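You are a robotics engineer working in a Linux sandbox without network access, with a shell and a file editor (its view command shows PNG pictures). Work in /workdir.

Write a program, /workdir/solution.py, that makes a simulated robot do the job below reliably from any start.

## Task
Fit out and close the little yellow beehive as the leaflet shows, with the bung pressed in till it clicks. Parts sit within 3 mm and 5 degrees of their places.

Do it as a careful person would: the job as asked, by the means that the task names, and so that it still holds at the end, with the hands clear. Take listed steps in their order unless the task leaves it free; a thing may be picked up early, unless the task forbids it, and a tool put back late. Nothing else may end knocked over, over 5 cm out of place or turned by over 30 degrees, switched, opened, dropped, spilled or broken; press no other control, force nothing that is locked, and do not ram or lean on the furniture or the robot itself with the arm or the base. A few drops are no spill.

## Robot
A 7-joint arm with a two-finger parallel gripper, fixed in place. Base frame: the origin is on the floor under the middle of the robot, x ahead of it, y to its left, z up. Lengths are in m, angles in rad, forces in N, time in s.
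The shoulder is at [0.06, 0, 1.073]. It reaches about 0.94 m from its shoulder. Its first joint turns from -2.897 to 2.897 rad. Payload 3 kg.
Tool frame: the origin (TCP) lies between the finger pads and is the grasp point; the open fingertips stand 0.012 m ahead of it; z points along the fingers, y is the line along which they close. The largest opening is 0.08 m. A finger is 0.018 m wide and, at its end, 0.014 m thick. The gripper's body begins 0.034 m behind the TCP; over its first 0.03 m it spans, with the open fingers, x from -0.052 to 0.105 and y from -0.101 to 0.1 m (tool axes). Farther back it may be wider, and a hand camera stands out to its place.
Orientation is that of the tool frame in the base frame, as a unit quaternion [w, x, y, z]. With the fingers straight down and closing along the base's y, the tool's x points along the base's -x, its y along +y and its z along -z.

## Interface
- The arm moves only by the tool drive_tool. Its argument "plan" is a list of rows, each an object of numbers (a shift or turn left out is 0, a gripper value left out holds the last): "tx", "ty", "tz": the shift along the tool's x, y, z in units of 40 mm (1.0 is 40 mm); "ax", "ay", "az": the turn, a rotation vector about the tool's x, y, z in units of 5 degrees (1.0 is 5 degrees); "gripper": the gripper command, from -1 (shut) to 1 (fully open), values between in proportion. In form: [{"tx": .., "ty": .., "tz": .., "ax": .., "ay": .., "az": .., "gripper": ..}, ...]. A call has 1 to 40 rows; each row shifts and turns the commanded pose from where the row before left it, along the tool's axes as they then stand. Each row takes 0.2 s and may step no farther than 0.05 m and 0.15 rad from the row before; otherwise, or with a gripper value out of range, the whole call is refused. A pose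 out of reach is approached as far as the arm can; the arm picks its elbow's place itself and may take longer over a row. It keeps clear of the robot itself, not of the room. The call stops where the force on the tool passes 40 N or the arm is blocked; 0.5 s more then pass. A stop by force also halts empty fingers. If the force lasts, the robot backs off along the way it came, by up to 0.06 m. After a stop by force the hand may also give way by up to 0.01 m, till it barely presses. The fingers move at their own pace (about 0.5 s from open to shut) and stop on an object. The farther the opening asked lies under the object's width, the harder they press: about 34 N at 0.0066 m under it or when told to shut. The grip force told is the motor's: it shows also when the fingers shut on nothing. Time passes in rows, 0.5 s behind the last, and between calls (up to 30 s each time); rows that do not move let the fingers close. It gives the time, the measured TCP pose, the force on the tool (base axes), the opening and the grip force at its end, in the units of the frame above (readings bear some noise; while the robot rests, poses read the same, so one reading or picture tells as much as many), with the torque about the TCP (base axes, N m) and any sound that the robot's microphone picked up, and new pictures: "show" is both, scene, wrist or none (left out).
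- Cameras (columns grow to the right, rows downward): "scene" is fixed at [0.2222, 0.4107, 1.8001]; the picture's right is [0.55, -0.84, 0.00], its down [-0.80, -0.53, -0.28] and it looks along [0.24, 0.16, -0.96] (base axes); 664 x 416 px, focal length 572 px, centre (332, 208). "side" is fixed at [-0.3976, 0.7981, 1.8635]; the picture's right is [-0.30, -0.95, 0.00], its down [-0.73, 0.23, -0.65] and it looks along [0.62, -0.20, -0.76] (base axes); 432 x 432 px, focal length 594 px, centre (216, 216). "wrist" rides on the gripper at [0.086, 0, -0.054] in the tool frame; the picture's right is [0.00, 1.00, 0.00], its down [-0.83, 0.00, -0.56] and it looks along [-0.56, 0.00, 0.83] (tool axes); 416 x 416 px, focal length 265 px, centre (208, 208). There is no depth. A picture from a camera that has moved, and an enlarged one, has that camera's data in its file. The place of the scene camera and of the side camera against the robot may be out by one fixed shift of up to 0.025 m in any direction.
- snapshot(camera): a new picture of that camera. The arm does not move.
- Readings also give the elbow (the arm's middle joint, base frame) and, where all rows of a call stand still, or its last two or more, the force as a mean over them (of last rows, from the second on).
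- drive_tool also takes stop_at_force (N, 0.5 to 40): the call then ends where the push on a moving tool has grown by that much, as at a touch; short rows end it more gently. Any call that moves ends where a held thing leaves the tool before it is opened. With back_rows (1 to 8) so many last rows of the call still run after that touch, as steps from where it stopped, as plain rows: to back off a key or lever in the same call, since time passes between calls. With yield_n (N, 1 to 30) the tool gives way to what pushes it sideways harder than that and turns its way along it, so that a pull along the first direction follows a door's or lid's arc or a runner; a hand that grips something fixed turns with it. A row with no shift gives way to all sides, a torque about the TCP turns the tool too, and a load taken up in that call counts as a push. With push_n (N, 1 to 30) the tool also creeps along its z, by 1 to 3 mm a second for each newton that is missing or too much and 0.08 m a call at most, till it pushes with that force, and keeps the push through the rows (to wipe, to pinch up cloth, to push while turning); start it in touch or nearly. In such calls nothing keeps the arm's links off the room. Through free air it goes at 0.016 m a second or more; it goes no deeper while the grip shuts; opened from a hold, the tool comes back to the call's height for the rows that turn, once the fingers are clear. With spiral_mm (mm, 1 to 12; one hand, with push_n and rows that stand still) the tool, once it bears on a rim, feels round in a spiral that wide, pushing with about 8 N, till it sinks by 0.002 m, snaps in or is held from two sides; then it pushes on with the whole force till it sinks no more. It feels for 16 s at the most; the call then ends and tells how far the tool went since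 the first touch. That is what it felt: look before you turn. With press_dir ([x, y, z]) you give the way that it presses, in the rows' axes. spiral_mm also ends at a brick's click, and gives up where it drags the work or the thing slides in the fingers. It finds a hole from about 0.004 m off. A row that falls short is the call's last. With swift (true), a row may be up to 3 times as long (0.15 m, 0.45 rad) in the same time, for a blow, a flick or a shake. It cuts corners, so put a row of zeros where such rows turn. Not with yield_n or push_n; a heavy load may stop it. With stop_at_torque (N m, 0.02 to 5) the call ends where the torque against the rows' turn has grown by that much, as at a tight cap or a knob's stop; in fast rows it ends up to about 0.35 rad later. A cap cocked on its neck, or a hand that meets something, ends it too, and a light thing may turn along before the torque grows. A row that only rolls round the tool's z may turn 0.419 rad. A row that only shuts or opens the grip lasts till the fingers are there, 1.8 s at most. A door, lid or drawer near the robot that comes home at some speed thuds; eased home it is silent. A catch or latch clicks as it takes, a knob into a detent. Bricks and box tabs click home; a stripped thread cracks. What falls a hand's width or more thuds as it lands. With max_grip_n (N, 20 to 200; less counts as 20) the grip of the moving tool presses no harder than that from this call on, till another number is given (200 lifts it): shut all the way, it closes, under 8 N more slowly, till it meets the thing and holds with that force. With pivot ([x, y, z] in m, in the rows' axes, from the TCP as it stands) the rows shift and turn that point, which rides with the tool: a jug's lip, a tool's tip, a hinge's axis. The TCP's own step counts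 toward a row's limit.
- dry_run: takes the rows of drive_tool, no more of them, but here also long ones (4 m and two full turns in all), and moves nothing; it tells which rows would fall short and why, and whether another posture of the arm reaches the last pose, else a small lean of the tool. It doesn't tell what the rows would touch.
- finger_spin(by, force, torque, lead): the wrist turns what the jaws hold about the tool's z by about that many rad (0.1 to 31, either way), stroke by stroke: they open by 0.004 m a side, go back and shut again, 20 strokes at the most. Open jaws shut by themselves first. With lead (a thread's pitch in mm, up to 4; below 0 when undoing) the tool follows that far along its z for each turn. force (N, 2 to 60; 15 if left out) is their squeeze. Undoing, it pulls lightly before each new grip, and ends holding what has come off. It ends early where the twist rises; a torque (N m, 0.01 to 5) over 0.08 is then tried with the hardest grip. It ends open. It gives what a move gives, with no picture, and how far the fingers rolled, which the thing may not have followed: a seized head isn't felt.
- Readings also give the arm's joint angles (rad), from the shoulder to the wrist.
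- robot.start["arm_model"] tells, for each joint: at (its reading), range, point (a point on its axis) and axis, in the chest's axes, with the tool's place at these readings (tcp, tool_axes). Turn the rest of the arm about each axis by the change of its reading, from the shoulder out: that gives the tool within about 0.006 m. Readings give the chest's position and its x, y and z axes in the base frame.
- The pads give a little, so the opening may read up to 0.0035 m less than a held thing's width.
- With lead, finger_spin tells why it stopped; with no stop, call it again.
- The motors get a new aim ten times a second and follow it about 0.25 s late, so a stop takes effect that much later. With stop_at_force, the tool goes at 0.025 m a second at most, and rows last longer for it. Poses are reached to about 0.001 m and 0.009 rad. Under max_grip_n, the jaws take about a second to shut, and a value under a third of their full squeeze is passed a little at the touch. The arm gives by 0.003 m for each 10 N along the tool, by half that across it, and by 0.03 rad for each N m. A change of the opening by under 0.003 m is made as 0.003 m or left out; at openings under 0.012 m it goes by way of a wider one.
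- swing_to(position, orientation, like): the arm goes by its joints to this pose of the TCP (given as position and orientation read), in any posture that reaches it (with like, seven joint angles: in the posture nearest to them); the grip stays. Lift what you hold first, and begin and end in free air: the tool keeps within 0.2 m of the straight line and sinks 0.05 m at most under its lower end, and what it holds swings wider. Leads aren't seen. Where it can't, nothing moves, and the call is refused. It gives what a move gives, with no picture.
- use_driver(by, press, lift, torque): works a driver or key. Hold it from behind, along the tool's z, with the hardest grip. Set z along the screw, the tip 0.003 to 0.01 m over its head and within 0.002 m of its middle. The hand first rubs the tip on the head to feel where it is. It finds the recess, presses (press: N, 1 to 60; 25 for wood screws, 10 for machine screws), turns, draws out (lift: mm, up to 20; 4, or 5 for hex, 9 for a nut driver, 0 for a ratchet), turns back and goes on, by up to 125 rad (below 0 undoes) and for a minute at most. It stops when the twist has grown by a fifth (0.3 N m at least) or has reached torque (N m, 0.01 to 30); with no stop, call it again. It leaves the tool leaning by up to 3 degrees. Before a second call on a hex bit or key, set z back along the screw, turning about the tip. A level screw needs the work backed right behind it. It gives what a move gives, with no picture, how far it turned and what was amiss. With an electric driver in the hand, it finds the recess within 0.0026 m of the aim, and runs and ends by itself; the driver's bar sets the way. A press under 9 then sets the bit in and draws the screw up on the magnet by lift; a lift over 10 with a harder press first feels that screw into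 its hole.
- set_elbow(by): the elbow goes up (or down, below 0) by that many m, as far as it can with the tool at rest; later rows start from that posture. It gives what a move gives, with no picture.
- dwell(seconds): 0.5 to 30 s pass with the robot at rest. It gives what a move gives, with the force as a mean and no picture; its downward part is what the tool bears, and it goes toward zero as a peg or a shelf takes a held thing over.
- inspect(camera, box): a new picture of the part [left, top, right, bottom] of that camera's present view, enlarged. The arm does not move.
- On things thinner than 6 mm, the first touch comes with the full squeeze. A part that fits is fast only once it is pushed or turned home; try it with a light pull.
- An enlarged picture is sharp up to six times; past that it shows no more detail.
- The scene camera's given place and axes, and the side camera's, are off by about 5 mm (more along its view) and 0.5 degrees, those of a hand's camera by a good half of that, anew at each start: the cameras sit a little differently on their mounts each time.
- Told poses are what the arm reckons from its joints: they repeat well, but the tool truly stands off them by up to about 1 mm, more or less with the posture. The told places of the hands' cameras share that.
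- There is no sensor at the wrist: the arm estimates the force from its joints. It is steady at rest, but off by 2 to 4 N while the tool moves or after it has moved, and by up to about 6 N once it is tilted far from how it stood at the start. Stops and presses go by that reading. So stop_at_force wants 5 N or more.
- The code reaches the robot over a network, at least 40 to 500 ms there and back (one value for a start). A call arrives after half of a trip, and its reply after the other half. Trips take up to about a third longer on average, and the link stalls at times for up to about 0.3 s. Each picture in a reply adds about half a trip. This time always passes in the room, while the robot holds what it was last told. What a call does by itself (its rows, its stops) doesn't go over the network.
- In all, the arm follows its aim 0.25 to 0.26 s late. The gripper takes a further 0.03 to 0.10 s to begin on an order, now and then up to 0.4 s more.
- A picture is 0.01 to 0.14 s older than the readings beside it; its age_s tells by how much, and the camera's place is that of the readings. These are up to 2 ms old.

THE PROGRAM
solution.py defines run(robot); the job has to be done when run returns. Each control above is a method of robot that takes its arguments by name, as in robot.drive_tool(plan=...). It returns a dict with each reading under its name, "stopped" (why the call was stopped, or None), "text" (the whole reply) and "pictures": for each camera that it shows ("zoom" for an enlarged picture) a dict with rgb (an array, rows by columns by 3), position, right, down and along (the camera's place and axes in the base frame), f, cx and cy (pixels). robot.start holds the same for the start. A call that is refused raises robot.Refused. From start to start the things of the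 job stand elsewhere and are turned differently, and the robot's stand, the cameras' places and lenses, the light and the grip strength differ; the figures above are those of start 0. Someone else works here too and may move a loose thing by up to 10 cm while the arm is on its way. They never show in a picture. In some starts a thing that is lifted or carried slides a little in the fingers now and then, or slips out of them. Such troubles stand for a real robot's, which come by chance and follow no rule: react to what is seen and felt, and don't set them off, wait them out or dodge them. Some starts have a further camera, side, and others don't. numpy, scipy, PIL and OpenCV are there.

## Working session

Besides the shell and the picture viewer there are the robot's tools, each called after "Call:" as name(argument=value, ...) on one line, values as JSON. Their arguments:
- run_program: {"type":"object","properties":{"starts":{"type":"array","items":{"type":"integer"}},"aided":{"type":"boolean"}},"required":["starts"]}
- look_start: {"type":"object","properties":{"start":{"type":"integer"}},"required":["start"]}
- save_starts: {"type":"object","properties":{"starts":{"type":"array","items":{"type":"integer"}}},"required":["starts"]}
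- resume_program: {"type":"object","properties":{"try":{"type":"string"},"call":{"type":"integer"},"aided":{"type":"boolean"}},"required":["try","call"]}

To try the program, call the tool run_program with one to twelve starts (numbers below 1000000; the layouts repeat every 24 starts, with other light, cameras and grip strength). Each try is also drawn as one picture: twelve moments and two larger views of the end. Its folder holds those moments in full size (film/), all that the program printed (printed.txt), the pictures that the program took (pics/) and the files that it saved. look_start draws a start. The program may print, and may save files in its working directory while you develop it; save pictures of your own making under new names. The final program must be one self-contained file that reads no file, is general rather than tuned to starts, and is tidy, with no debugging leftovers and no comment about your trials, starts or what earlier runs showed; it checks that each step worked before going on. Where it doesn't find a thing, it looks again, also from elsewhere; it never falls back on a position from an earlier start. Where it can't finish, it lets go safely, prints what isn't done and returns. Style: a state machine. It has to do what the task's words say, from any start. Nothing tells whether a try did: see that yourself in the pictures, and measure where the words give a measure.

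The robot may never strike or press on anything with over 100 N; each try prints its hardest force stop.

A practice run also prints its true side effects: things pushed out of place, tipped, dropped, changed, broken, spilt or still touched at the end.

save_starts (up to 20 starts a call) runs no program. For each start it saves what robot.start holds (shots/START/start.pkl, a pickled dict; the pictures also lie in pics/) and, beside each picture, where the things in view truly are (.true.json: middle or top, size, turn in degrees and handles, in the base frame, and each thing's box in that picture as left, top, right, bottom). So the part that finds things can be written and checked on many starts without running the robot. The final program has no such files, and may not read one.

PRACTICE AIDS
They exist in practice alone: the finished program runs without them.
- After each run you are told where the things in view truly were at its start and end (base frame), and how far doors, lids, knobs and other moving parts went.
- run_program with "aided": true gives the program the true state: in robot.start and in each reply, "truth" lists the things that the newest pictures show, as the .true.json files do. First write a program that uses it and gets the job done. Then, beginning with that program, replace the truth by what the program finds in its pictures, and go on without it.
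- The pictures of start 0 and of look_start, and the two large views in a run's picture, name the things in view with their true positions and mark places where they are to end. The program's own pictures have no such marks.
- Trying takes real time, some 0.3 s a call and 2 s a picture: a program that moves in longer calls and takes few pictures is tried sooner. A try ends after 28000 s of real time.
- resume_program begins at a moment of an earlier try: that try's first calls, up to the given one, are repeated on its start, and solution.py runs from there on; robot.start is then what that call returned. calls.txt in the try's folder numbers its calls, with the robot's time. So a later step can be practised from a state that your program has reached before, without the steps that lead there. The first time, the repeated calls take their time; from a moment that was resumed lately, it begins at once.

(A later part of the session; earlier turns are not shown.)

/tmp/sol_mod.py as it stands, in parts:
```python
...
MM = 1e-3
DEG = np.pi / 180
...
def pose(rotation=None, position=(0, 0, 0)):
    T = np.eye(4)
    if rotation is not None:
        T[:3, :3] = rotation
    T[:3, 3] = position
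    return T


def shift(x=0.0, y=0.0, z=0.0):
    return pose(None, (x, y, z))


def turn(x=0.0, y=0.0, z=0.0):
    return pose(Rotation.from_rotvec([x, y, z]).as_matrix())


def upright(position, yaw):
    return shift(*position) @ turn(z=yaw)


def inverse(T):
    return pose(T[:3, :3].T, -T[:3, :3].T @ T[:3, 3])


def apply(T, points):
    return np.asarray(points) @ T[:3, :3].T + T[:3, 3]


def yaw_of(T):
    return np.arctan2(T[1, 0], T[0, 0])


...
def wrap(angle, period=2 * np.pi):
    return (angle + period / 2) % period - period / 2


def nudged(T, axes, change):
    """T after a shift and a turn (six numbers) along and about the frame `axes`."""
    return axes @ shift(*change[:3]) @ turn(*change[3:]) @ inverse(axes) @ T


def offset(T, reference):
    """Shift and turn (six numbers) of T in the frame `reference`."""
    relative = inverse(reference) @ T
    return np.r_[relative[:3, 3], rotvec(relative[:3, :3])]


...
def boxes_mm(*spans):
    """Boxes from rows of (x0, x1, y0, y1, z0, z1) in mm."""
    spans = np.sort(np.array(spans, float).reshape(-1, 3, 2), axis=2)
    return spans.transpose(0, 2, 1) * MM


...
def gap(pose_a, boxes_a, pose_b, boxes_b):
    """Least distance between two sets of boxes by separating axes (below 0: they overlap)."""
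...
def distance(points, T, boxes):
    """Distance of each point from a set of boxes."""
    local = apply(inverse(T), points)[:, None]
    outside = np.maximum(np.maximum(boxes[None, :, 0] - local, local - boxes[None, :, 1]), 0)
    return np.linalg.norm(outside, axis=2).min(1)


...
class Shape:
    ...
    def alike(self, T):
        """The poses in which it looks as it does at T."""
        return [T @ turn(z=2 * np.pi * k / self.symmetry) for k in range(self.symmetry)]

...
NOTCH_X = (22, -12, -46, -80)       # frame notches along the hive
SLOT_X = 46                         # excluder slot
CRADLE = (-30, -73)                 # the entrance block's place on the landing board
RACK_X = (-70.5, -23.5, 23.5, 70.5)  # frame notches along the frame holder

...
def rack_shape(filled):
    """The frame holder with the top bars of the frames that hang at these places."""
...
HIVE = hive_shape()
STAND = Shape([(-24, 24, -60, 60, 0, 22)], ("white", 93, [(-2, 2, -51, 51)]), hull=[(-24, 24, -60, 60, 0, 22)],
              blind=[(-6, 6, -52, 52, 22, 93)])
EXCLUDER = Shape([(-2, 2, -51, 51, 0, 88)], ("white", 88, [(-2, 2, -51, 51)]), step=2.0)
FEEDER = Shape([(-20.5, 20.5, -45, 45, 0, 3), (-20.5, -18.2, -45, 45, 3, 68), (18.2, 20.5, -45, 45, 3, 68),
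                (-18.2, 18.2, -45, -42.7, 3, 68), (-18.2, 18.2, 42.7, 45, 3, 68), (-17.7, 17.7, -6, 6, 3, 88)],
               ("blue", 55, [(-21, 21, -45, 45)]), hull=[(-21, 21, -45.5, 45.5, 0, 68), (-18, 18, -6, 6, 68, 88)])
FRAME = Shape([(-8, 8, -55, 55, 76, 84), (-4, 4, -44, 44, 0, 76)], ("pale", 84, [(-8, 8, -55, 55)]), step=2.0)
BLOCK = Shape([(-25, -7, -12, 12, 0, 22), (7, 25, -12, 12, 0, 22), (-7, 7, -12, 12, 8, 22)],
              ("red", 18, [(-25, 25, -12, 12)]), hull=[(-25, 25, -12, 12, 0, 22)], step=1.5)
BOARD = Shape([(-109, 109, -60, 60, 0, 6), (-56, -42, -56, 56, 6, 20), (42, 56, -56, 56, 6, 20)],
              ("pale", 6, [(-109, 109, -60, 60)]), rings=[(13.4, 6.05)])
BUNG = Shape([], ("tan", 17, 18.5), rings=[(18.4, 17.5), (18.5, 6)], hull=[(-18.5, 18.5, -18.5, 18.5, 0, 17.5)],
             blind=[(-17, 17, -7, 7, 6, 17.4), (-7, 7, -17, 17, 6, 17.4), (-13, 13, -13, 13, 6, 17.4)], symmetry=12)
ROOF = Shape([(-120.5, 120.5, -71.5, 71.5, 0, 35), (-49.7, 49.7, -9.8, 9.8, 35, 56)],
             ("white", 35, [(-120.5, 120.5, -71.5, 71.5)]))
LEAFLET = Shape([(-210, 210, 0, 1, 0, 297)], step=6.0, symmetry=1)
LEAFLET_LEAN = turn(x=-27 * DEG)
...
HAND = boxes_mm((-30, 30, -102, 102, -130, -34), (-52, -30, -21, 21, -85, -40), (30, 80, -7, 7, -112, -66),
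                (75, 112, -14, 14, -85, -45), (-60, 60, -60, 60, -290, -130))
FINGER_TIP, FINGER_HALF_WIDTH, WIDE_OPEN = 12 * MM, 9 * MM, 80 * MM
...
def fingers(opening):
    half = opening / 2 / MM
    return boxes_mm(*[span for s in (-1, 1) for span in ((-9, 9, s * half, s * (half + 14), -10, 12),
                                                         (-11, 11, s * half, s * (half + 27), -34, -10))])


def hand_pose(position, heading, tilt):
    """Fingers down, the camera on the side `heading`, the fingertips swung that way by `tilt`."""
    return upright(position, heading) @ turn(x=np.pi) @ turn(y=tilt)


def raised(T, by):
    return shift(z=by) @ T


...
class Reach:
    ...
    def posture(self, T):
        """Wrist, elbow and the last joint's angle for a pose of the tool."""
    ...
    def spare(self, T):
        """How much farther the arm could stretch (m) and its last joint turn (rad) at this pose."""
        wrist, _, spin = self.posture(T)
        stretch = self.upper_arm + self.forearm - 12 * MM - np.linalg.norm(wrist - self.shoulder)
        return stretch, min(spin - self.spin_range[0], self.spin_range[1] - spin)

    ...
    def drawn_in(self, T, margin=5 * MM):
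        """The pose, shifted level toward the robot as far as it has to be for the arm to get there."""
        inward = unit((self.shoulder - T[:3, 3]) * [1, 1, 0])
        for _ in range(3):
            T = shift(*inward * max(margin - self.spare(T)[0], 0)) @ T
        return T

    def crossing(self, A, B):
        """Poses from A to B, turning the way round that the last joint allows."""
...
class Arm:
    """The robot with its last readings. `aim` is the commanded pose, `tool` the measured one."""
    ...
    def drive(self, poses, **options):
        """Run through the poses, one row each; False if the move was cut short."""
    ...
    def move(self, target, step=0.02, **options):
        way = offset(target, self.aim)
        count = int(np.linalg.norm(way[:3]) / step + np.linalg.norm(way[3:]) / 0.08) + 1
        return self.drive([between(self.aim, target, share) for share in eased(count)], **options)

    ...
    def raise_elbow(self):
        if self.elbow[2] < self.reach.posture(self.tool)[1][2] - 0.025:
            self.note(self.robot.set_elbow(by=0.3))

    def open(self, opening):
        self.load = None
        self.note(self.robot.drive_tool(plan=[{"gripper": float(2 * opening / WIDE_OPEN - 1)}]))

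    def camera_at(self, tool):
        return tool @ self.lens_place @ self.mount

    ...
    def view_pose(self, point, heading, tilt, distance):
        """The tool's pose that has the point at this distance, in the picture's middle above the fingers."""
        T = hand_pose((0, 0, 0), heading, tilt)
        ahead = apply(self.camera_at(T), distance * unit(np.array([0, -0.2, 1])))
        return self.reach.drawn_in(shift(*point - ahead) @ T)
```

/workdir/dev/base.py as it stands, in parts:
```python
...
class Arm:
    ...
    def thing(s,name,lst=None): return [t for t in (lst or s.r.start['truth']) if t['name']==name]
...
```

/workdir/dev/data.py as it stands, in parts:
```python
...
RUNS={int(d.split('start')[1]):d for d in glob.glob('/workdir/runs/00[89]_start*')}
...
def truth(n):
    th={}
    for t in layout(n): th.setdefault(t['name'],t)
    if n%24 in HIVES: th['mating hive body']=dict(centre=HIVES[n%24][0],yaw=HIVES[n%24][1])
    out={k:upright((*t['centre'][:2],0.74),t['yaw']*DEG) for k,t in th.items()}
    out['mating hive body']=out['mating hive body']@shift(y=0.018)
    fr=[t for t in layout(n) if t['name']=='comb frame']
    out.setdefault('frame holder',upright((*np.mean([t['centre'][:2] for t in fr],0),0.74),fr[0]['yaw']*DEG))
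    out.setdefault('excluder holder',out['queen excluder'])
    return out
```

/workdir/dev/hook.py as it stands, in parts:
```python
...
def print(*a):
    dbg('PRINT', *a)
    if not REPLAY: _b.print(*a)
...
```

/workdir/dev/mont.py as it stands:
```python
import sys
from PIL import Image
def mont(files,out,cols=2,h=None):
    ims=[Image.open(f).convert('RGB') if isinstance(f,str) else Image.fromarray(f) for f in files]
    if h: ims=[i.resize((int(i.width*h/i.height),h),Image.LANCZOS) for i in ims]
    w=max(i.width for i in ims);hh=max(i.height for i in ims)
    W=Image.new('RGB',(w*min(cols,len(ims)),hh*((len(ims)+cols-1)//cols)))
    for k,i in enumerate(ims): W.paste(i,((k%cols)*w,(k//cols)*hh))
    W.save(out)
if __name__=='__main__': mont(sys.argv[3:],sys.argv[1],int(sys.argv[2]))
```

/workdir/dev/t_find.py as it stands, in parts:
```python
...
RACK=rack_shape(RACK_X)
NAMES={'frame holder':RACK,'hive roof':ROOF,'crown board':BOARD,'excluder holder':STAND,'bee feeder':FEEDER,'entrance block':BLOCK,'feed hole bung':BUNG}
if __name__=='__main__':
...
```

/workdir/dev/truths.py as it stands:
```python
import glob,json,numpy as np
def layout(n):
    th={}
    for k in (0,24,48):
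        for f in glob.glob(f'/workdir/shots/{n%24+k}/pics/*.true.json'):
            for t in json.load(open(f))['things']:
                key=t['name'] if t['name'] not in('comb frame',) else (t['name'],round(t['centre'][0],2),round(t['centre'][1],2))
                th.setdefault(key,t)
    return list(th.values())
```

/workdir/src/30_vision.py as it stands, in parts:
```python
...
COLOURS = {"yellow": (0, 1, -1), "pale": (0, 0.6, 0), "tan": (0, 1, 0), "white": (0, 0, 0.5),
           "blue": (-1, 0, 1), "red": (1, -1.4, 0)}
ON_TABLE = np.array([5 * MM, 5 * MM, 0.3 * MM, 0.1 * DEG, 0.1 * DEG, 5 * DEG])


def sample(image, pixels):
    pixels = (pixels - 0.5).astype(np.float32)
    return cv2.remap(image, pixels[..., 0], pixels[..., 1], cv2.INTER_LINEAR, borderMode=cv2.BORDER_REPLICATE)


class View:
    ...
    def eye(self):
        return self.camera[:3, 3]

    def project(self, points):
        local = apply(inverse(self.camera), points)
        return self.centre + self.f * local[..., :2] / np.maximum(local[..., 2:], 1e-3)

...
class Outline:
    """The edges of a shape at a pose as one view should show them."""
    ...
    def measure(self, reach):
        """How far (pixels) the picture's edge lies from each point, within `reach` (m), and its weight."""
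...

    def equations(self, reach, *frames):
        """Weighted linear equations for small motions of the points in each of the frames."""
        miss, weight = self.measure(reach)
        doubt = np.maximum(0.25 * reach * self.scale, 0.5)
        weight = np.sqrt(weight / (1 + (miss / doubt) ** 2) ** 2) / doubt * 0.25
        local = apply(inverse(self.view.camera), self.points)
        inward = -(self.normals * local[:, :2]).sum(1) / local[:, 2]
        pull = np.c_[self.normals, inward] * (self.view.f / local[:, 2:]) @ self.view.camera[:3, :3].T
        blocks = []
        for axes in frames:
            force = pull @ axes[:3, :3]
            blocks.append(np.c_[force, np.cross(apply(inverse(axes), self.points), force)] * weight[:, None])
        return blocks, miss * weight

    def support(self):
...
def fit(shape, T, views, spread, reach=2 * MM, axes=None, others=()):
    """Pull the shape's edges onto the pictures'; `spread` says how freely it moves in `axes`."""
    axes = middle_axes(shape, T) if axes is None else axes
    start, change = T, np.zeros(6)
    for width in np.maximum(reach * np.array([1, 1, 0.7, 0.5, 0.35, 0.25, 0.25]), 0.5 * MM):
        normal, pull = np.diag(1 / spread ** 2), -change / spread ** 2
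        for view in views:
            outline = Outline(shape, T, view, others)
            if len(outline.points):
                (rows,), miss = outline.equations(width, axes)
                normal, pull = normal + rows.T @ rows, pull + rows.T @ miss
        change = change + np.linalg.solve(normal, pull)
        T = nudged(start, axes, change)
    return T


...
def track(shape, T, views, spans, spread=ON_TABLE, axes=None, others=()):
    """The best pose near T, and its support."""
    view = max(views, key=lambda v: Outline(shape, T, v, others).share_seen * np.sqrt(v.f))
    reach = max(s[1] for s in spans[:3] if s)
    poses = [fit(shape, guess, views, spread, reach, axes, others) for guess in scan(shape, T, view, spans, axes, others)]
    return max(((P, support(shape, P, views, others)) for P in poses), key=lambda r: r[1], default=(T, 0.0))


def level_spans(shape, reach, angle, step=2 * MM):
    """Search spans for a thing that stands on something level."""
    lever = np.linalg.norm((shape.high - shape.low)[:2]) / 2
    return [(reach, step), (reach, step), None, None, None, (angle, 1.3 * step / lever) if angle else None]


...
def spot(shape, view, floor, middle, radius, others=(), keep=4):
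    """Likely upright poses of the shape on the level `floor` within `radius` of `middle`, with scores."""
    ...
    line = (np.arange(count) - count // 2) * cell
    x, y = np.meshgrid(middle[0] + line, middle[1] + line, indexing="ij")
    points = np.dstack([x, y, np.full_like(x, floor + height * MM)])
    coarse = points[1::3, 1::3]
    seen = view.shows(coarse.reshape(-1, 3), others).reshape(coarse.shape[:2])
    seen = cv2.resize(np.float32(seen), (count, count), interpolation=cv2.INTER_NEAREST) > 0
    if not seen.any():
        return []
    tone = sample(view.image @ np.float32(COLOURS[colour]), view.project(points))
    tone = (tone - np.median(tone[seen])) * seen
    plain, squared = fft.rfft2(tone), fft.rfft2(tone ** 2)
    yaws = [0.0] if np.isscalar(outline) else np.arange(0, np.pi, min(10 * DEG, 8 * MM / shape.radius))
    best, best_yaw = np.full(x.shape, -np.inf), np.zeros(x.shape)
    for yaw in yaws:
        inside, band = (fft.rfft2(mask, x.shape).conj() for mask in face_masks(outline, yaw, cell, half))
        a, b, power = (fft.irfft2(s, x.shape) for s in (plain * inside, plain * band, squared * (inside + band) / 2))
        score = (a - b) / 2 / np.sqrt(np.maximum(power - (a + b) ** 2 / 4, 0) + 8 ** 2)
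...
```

```bash
cd /workdir; python - <<'E'
p='/workdir/src/30_vision.py'; s=open(p).read()
s=s.replace('"blue": (-1, 0, 1)','"blue": (-1, 0, 0.8)')
s=s.replace("tone = sample(view.image @ np.float32(COLOURS[colour]), view.project(points))","tone = sample(np.maximum(view.image @ np.float32(COLOURS[colour]), 0), view.project(points))")
s=s.replace('''ON_TABLE = np.array([5 * MM, 5 * MM, 0.3 * MM, 0.1 * DEG, 0.1 * DEG, 5 * DEG])
''','''
# How freely a fit may shift and turn a thing (standard deviations).
MM_DEG = np.array([MM] * 3 + [DEG] * 3)
ON_TABLE = MM_DEG * [5, 5, 0.5, 0.1, 0.1, 5]
ANYWHERE = MM_DEG * [30, 30, 30, 1, 1, 5]
''')
s=s.replace('''    def equations(self, reach, *frames):
        """Weighted linear equations for small motions of the points in each of the frames."""''','''    def equations(self, reach, axes):
        """Weighted linear equations for a small motion of the points in the frame `axes`."""''')
s=s.replace('''        blocks = []
        for axes in frames:
            force = pull @ axes[:3, :3]
            blocks.append(np.c_[force, np.cross(apply(inverse(axes), self.points), force)] * weight[:, None])
        return blocks, miss * weight
''','''        pull = pull @ axes[:3, :3]
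        return np.c_[pull, np.cross(apply(inverse(axes), self.points), pull)] * weight[:, None], miss * weight
''')
s=s.replace("(rows,), miss = outline.equations","rows, miss = outline.equations")
s=s.replace('''def level_spans(shape, reach, angle, step=2 * MM):
    """Search spans for a thing that stands on something level."""
    lever = np.linalg.norm((shape.high - shape.low)[:2]) / 2
    return [(reach, step), (reach, step), None, None, None, (angle, 1.3 * step / lever) if angle else None]
''','''def spans_for(shape, ranges, step=2 * MM):
    """Search spans from six half ranges in mm and degrees; turns are stepped to suit the shape's size."""
    steps = [step] * 3 + [1.3 * step / shape.radius] * 3
    spans = [(half, size) if half else None for half, size in zip(MM_DEG * ranges, steps)]
    return spans if shape.symmetry <= 2 else spans[:5] + [None]
''')
s=s.rstrip('\n')+'''


def spot_hive(view, floors, middle, radius):
    """The hive's pose and its support, on a table of unknown height."""
    guesses = [guess for floor in floors for guess in spot(HIVE, view, floor, middle, radius, keep=1)]
    if not guesses:
        return None, 0.0
    T = max(guesses, key=lambda guess: guess[1])[0]
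    spans = spans_for(HIVE, (15, 15, 15, 0, 0, 5), 3 * MM)
    return max((track(HIVE, T @ turn(z=flip), [view], spans, ANYWHERE) for flip in (0, np.pi)), key=lambda r: r[1])


def calibrate(sightings):
    """The hive's pose and the hand camera's true seat from (view, hive pose) pairs taken from several sides."""
    rim = shift(z=HIVE.high[2])
    first = upright(apply(sightings[0][1], rim[:3, 3]), yaw_of(sightings[0][1]))
    spread = np.r_[MM_DEG * [20, 20, 20, 0.05, 0.05, 5], MM_DEG * [2.5, 2.5, 2.5, 0.3, 0.3, 0.3]]
    noise = MM_DEG * [0.3, 0.3, 0.4, 0.1, 0.1, 0.05]

    def unpack(x):
        return nudged(first, first, (x * spread)[:6]), nudged(np.eye(4), np.eye(4), (x * spread)[6:])

    def misses(x):
        top, mount = unpack(x)
        return np.concatenate([x] + [offset(view.told @ mount @ inverse(view.camera) @ T @ rim, top) / noise
                                     for view, T in sightings])

    top, mount = unpack(least_squares(misses, np.zeros(12), loss="soft_l1", f_scale=2).x)
    return top @ inverse(rim), mount


'''
open(p,'w').write(s)
E
cat > src/50_bench.py <<'E'
# ----------------------------------------------------------------------------
# The bench: where the things are, and which poses of the arm keep clear of them
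# ----------------------------------------------------------------------------

TABLE = boxes_mm((-3000, 3000, -3000, 3000, -100, 0))
HEADROOM = 0.15     # the fingers and what they hold travel at least this high over the table


@dataclass(eq=False)
class Thing:
    name: str
    shape: Shape
    pose: np.ndarray = None
    holder: "Thing" = None      # what it stands or hangs in; None on the table

    def inside(self, other):
        return self is other or (self.holder is not None and self.holder.inside(other))


class Bench:
    def __init__(self, arm):
        self.arm = arm
        self.floor = None       # the table top's height
        self.hive = Thing("hive body", HIVE)
        self.leaflet = Thing("leaflet", LEAFLET)
        self.rack = Thing("frame holder", rack_shape(RACK_X))
        self.stand = Thing("excluder holder", STAND)
        self.excluder = Thing("queen excluder", EXCLUDER, holder=self.stand)
        self.frames = [Thing(f"comb frame {k + 1}", FRAME, holder=self.rack) for k in range(len(RACK_X))]
        self.feeder = Thing("feeder", FEEDER)
        self.block = Thing("entrance block", BLOCK)
        self.board = Thing("crown board", BOARD)
        self.bung = Thing("bung", BUNG)
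        self.roof = Thing("roof", ROOF)
        self.loose = [self.rack, self.roof, self.board, self.stand, self.feeder, self.block, self.bung]
        self.things = [self.hive, self.leaflet, self.excluder, *self.frames, *self.loose]

    def around(self, thing=None):
        """(pose, boxes) of all other known things; a holder's own shape already has what it holds."""
        holds_it = thing in (self.rack, self.stand)
        return [(other.pose, other.shape.hull) for other in self.things
                if other.pose is not None and other is not thing and not (holds_it and other.inside(thing))]

    def put(self, thing, T):
        """Note a thing's new pose; what it holds goes with it."""
        if thing.pose is not None:
            change = T @ inverse(thing.pose)
            for other in self.things:
                if other.pose is not None and other.inside(thing):
                    other.pose = change @ other.pose
        elif thing is self.rack:
            for frame, x in zip(self.frames, RACK_X):
                frame.pose = T @ shift(x * MM, 0, 15 * MM)
        elif thing is self.stand:
            self.excluder.pose = T @ shift(z=5 * MM)
        thing.pose = T

    def take(self, part):
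        """Note that a part has left its place."""
        from_rack = part.holder is self.rack
        part.pose = part.holder = None
        if from_rack:
            self.rack.shape = rack_shape([x for frame, x in zip(self.frames, RACK_X) if frame.holder is self.rack])

    # Finding

    def find(self, thing, views, middle, radius):
        """Look for a thing that stands on the table within `radius` of `middle`."""
        shape, others = thing.shape, self.around(thing)
        spans = spans_for(shape, (18, 18, 0, 0, 0, 45) if shape is FEEDER else (10, 10, 0, 0, 0, 10))
        best, best_pose = (0.35 if shape is FEEDER else 0.56), None
        for view in views:
            for guess, score in spot(shape, view, self.floor, middle, radius, others, keep=3):
                if score > best:
                    T, backing = track(shape, guess, [view], spans, others=others)
                    if score * backing > best and clearance(T, shape.hull, others) > -6 * MM:
                        best, best_pose = score * backing, T
        dbg('find', thing.name, best_pose is not None, best)
        if best_pose is not None:
            self.put(thing, self.nearest_alike(thing, best_pose))
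        return best_pose is not None

    @staticmethod
    def nearest_alike(thing, T):
        if thing.pose is None:
            return T
        return min(thing.shape.alike(T), key=lambda P: abs(wrap(yaw_of(P) - yaw_of(thing.pose))))

    def follow(self, thing, view, ranges=(10, 10, 0, 0, 0, 5), spread=ON_TABLE, axes=None, hidden_by=(), least=0.62):
        """A thing's pose near where it was last seen, or None."""
        others = [*self.around(thing), *hidden_by]
        T, backing = track(thing.shape, thing.pose, [view], spans_for(thing.shape, ranges), spread, axes, others)
        dbg('follow', thing.name, backing, np.round(offset(T, thing.pose) / MM_DEG, 1), 'seen', Outline(thing.shape, T, view, others).share_seen)
        return T if backing > least else None

    # Keeping clear

    def solids(self, thing=None):
        return self.around(thing) + [(shift(z=self.floor), TABLE)]

    def arm_room(self, tool):
        """The distance from the middle of the wrist and forearm to the leaflet."""
        if self.leaflet.pose is None:
            return np.inf
        wrist, elbow, _ = self.arm.reach.posture(tool)
        return distance(np.linspace(wrist, elbow, 9), self.leaflet.pose, LEAFLET.hull).min()

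    def strain(self, tool, opening, solids, lift=0.0):
        """What speaks against a pose of the hand: 0 if nothing does, infinite if it can't be taken."""
        stretch, spin = np.min([self.arm.reach.spare(raised(tool, z)) for z in {0, lift}], axis=0)
        cost = shortfall(stretch, 0, 0.035) + shortfall(spin, 0.1, 0.5) + shortfall(self.arm_room(tool), 0.055, 0.11)
        if np.isfinite(cost):
            cost += shortfall(clearance(tool, HAND, solids), 1.5 * MM, 12 * MM)
        if np.isfinite(cost):
            cost += shortfall(clearance(tool, fingers(opening), solids), 0.2 * MM, 3 * MM)
        return cost

    def travel(self, target, load=None):
        """Go up, across and down to the target. `load` is (pose in the tool's frame, boxes) of a held part."""
        arm, solids = self.arm, self.solids()
        bodies = [(np.eye(4), np.vstack([HAND, fingers(arm.width)]))] + ([load] if load else [])
        hang = max(arm.aim[2, 3] - lowest(arm.aim @ T, boxes) for T, boxes in bodies)
        for level in self.floor + HEADROOM + hang + np.arange(0, 0.25, 0.04):
            up, over = (arm.reach.drawn_in(raised(T, max(level - T[2, 3], 0)), 0) for T in (arm.aim, target))
            path = arm.reach.crossing(up, over)
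            if all(clearance(tool @ T, boxes, solids) > 20 * MM and self.arm_room(tool) > 0.08
                   for tool in path[1::2] for T, boxes in bodies):
                break
        dbg('travel level', level - self.floor, 'rows', len(path))
        if not (np.allclose(up, arm.aim, atol=1e-4) or arm.move(up)) or not arm.drive(path):
            return False
        arm.raise_elbow()
        return np.allclose(over, target, atol=1e-4) or arm.move(target)

    def viewpoints(self, shape, T, others, far):
        """Poses of the tool from which a shape at T is seen well, the best first and each from another side."""
        arm, solids, options = self.arm, self.solids(), []
        for swing in np.arange(-180, 180, 30) * DEG:
            poses = []
            for tilt in np.array([0, 15, 30]) * DEG:
                tool = arm.view_pose(apply(T, shape.middle), yaw_of(arm.aim) + swing, tilt, far)
                tool = arm.reach.drawn_in(raised(tool, max(self.floor + HEADROOM + 0.02 - tool[2, 3], 0)))
                arm.lens.camera = arm.camera_at(tool)
                seen = Outline(shape, T, arm.lens, [*others, (tool, fingers(WIDE_OPEN))]).share_seen
                spin = abs(arm.reach.posture(tool)[2] - arm.reach.posture(arm.aim)[2])
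                poses.append((0.1 * (spin + self.strain(tool, WIDE_OPEN, solids)) - seen, tool))
            options.append(min(poses, key=lambda option: option[0]))
        chosen = []
        for cost, tool in sorted(options, key=lambda option: option[0]):
            if np.isfinite(cost) and all(abs(wrap(yaw_of(tool) - yaw_of(other))) > 80 * DEG for other in chosen):
                chosen.append(tool)
        return chosen


def lowest(T, boxes):
    middles, halves = apply(T, boxes.mean(1)), (boxes[:, 1] - boxes[:, 0]) / 2
    return (middles[:, 2] - halves @ np.abs(T[2, :3])).min()


def clearance(T, boxes, solids):
    return min((gap(T, boxes, *solid) for solid in solids), default=np.inf)


def shortfall(value, least, ample):
    """A cost that grows from 0 at an ample value to 3 at the least one, and is infinite below that."""
    return 3 * max((ample - value) / (ample - least), 0) ** 2 if value >= least else np.inf


E
cat > src/60_steps.py <<'E'
# ----------------------------------------------------------------------------
# The leaflet's steps, and how each part is held for its step
# ----------------------------------------------------------------------------

@dataclass
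class Grip:
    tool: np.ndarray    # the tool's pose in the part's frame
    width: float
    cost: float

    @property
    def wide(self):
        return self.width + 12 * MM

    @property
    def loose(self):
        return max(self.width + 5 * MM, 13 * MM)


def grips(spots, heading, width, depths, tilt):
    """Ways to pinch a part from above, in mm and degrees; the first spot and depth and that tilt are best.

    spots: places on its top. heading: the camera's side. depths: how far down the fingertips reach.
    """
    options = []
    for (i, place), (j, depth), lean in itertools.product(enumerate(spots), enumerate(depths), range(-25, 51, 5)):
        T = hand_pose(np.array(place) * MM, heading * DEG, lean * DEG) @ shift(z=-FINGER_TIP / 2)
        T = raised(T, (place[2] - depth) * MM - lowest(T, fingers(0)[:1]))
        options.append(Grip(T, width * MM, 0.15 * i + 0.6 * j + ((lean - tilt) / 25) ** 2))
    return options


@dataclass
class Step:
    part: Thing
    base: Thing         # what it goes on or in
    seat: tuple         # its place there (mm)
    grips: list
    halts: tuple        # offsets from the seat (mm) at which to look and line up on the way in
    drops: tuple = (0,)  # heights (mm) over the seat at which it may be let go

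    @property
    def goal(self):
        return self.base.pose @ shift(*np.array(self.seat) * MM)


def leaflet_steps(bench):
    hive, board = bench.hive, bench.board
    frame_grips = grips([(0, 0, 84)], 90, 16, (12, 6.5), 15)
    return [
        Step(bench.excluder, hive, (SLOT_X, 0, 10), grips([(0, 0, 88)], 90, 4, (18, 12), 15), [(0, 0, 95)]),
        Step(bench.feeder, hive, (73, 0, 10), grips([(0, 0, 88)], 0, 12, (17, 12), 10), [(0, 0, 96)]),
        *[Step(frame, hive, (x, 0, 15), frame_grips, [(0, 0, 92), (0, 0, 12)], (0, 7))
          for frame, x in zip(bench.frames, NOTCH_X)],
        Step(bench.block, hive, (*CRADLE, 10), grips([(0, -y, 22) for y in (2, 4, 6, 8, 10)], 90, 50, (13, 9), 25),
             [(0, -3, 60), (0, 0, 10)]),
        Step(board, hive, (0, 0, 100), grips([(x, y, 20) for y in (0, -20) for x in (49, -49)], 90, 14, (12,), 5),
             [(0, 0, 10)]),
        Step(bench.bung, board, (0, 0, 0), grips([(0, 0, 17.5)], 0, 37, (9,), 0), [(0, 0, 30), (0, 0, 10)]),
        Step(bench.roof, board, (0, 0, -8), grips([(0, 0, 56)], 0, 20, (18,), 10), [(0, 0, 35)]),
    ]


@dataclass
class Plan:
    grip: Grip
    start: np.ndarray   # the part's pose, taken the way round that the grip means
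    spin: np.ndarray    # the part's turn on its seat
    drop: float


def make_plan(bench, step):
    """The best way to take the part from where it is and to seat it, or None."""
    part, solids = step.part, bench.solids(step.part)
    spins = part.shape.alike(np.eye(4))
    best, best_plan = np.inf, None
    for grip in sorted(step.grips, key=lambda grip: grip.cost):
        if grip.cost >= best:
            break
        body = shortfall(gap(grip.tool, HAND, np.eye(4), part.shape.hull), 2 * MM, 8 * MM)
        pick, i = min((bench.strain(part.pose @ spin @ grip.tool, grip.wide, solids, 0.11), i)
                      for i, spin in enumerate(spins))
        if grip.cost + body + pick >= best:
            continue
        place, j, drop = min((bench.strain(raised(step.goal, drop * MM) @ spin @ grip.tool, grip.loose, solids, 0.11)
                              + 0.1 * drop, j, drop) for j, spin in enumerate(spins) for drop in step.drops)
        if grip.cost + body + pick + place < best:
            best, best_plan = grip.cost + body + pick + place, Plan(grip, part.pose @ spins[i], spins[j], drop * MM)
    dbg('plan', part.name, best, best_plan and (np.round(best_plan.grip.tool[:3, 3] / MM, 1), 'tilt', round(np.arcsin(best_plan.grip.tool[2, 0]) / DEG), 'drop', best_plan.drop))
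    return best_plan


E
cat > dev/load.py <<'E'
import glob,sys
_src='def dbg(*a):\n    if VERBOSE[0]: print(*[("%.3f"%x) if isinstance(x,float) else x for x in a])\nVERBOSE=[True]\n'+''.join(open(f).read() for f in sorted(glob.glob('/workdir/src/*.py')))
open('/tmp/sol_mod.py','w').write(_src)
sys.path.insert(0,'/tmp')
from sol_mod import *
from mont import mont
import pickle,json,time
np.set_printoptions(precision=4,suppress=True,linewidth=200)
def draw(view,items,k=1):
    im=np.clip(view.image,0,255).astype(np.uint8).copy()
    if k!=1: im=cv2.resize(im,None,fx=k,fy=k,interpolation=cv2.INTER_CUBIC)
    for it in items:
        o=Outline(it[0],it[1],view,it[2] if len(it)>2 else ())
        if not len(o.points): continue
        m,w=o.measure(0.6*MM)
        for u,mm,ww,sc in zip(o.pixels,m,w,o.scale):
            ok=ww>0.1 and abs(mm)<max(.5*MM*sc,.9)
            y,x=int(u[1]*k),int(u[0]*k); im[y:y+(k>1)+1,x:x+(k>1)+1]=(0,255,0) if ok else (255,0,255)
    return im
E
cat > dev/t_plan.py <<'E'
from data import *
class R: pass
LEAF={0:0,2:0,4:0,5:-45,7:0,9:0,11:0,25:0,27:85,30:-15,32:0,34:50}
VERBOSE[0]=False
for n in sorted(RUNS):
    r=R(); r.start=pickle.load(open(f'/workdir/shots/{n}/start.pkl','rb')); b=Bench(Arm(r)); b.floor=.74; T=truth(n)
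    for th,k in((b.hive,'mating hive body'),(b.rack,'frame holder'),(b.stand,'excluder holder'),(b.feeder,'bee feeder'),(b.block,'entrance block'),(b.board,'crown board'),(b.bung,'feed hole bung'),(b.roof,'hive roof')): b.put(th,T[k])
    b.leaflet.pose=b.hive.pose@shift(LEAF[n]*MM,.142)@LEAFLET_LEAN
    out=[];t=time.time()
    for st in leaflet_steps(b):
        p=make_plan(b,st)
        if p:
            so=b.solids(st.part); c1=b.strain(p.start@p.grip.tool,p.grip.wide,so,.11); c2=b.strain(raised(st.goal,p.drop)@p.spin@p.grip.tool,p.grip.loose,so,.11)
            out.append('%s %d%s%s(%.1f,%.1f)'%(st.part.name.split()[-1][:4],round(np.arcsin(p.grip.tool[2,0])/DEG),'d' if p.drop else '',' y%d'%(p.grip.tool[1,3]*1000) if st.part is b.block else '',c1,c2))
        else: out.append(st.part.name+' NONE')
        b.take(st.part); st.part.pose=st.goal; st.part.holder=st.base
    print(n,'|'.join(out),round(time.time()-t,1))
E
cd dev; python t_plan.py
```

```text
0 excl 15(0.0,0.0)|feed 10(0.0,0.0)|1 0d(0.0,0.9)|2 0(0.2,0.9)|3 -5(0.0,0.9)|comb frame 4 NONE|bloc 35 y-5(0.0,0.0)|crown board NONE|bung 0(0.0,0.1)|roof 5(0.0,0.0) 1.0
2 excl 15(0.0,0.0)|feed 10(0.0,0.0)|1 15d(0.1,0.9)|2 10(0.4,0.9)|3 -5(0.1,0.9)|comb frame 4 NONE|bloc 35 y-5(0.0,0.0)|boar 35(0.8,0.0)|bung 0(0.0,0.1)|roof 10(0.0,0.0) 1.1
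4 excl 15(0.1,0.0)|feed -25(1.7,0.0)|1 15d(0.0,0.9)|2 15(0.0,0.9)|3 15(0.0,0.9)|comb frame 4 NONE|entrance block NONE|boar 5(0.0,0.0)|bung -5(1.8,0.1)|roof 10(0.0,0.0) 1.8
5 excl 15(0.0,0.0)|feed 10(0.0,0.0)|1 10d(0.3,0.9)|2 0(0.1,0.9)|3 -5(0.0,0.9)|comb frame 4 NONE|entrance block NONE|boar 35(0.4,0.0)|bung 0(0.0,0.1)|roof 10(0.0,0.0) 1.2
7 excl 15(0.0,0.0)|feed 10(0.0,0.0)|1 15d(0.0,0.9)|2 15(0.0,0.9)|3 10(0.0,0.9)|comb frame 4 NONE|bloc 35 y-5(0.0,0.0)|boar 5(0.0,0.0)|bung 0(0.0,0.1)|roof 10(0.0,0.0) 1.0
9 excl 15(0.0,0.0)|feed 10(0.0,0.0)|1 5d(0.0,0.9)|2 0(0.0,0.9)|3 -5(0.0,0.9)|comb frame 4 NONE|bloc 40 y-5(0.0,0.1)|boar 5(0.0,0.0)|bung 0(0.0,0.1)|roof 10(0.0,0.0) 1.0
11 excl 15(0.0,0.0)|feed 10(0.0,0.0)|1 15d(0.0,0.9)|2 15(0.1,0.9)|3 10(0.3,0.9)|comb frame 4 NONE|bloc 25 y-12(0.7,0.0)|boar 25(0.2,0.0)|bung NONE|roof 10(0.0,0.0) 1.3
25 excl 15(0.0,0.0)|feed 5(0.0,0.0)|1 15d(0.0,0.9)|2 15(0.0,0.9)|3 15(0.0,0.9)|comb frame 4 NONE|bloc 20 y-12(1.4,1.7)|boar 10(0.1,0.0)|bung 0(0.2,0.1)|roof 15(0.0,0.0) 1.8
27 excl 15(0.0,0.0)|feed 10(0.0,0.0)|1 15d(0.0,0.9)|2 15(0.0,0.9)|3 15(0.0,0.9)|comb frame 4 NONE|bloc 30 y-6(0.0,0.0)|boar 15(0.0,0.0)|bung NONE|roof 10(0.0,0.0) 1.2
30 excl 15(0.0,0.0)|feed 10(0.0,0.0)|1 15d(0.0,0.9)|2 15(0.0,0.9)|3 15(0.0,0.9)|comb frame 4 NONE|entrance block NONE|boar 15(0.0,0.0)|bung 0(0.0,0.1)|roof 10(0.0,0.0) 1.4
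32 excl 15(0.0,0.0)|feed 20(2.2,0.0)|1 10d(0.2,0.9)|2 10(0.6,0.9)|3 -10(0.0,0.9)|comb frame 4 NONE|entrance block NONE|boar 20(1.3,0.0)|bung 0(0.0,0.1)|roof 10(0.0,0.0) 1.5
34 excl 15(0.0,0.0)|feed 15(0.0,0.0)|1 15d(0.0,0.9)|2 15(0.0,0.9)|3 15(0.0,0.9)|comb frame 4 NONE|entrance block NONE|boar 5(0.0,0.0)|bung -20(0.5,0.1)|roof 20(0.4,0.0) 1.6
```

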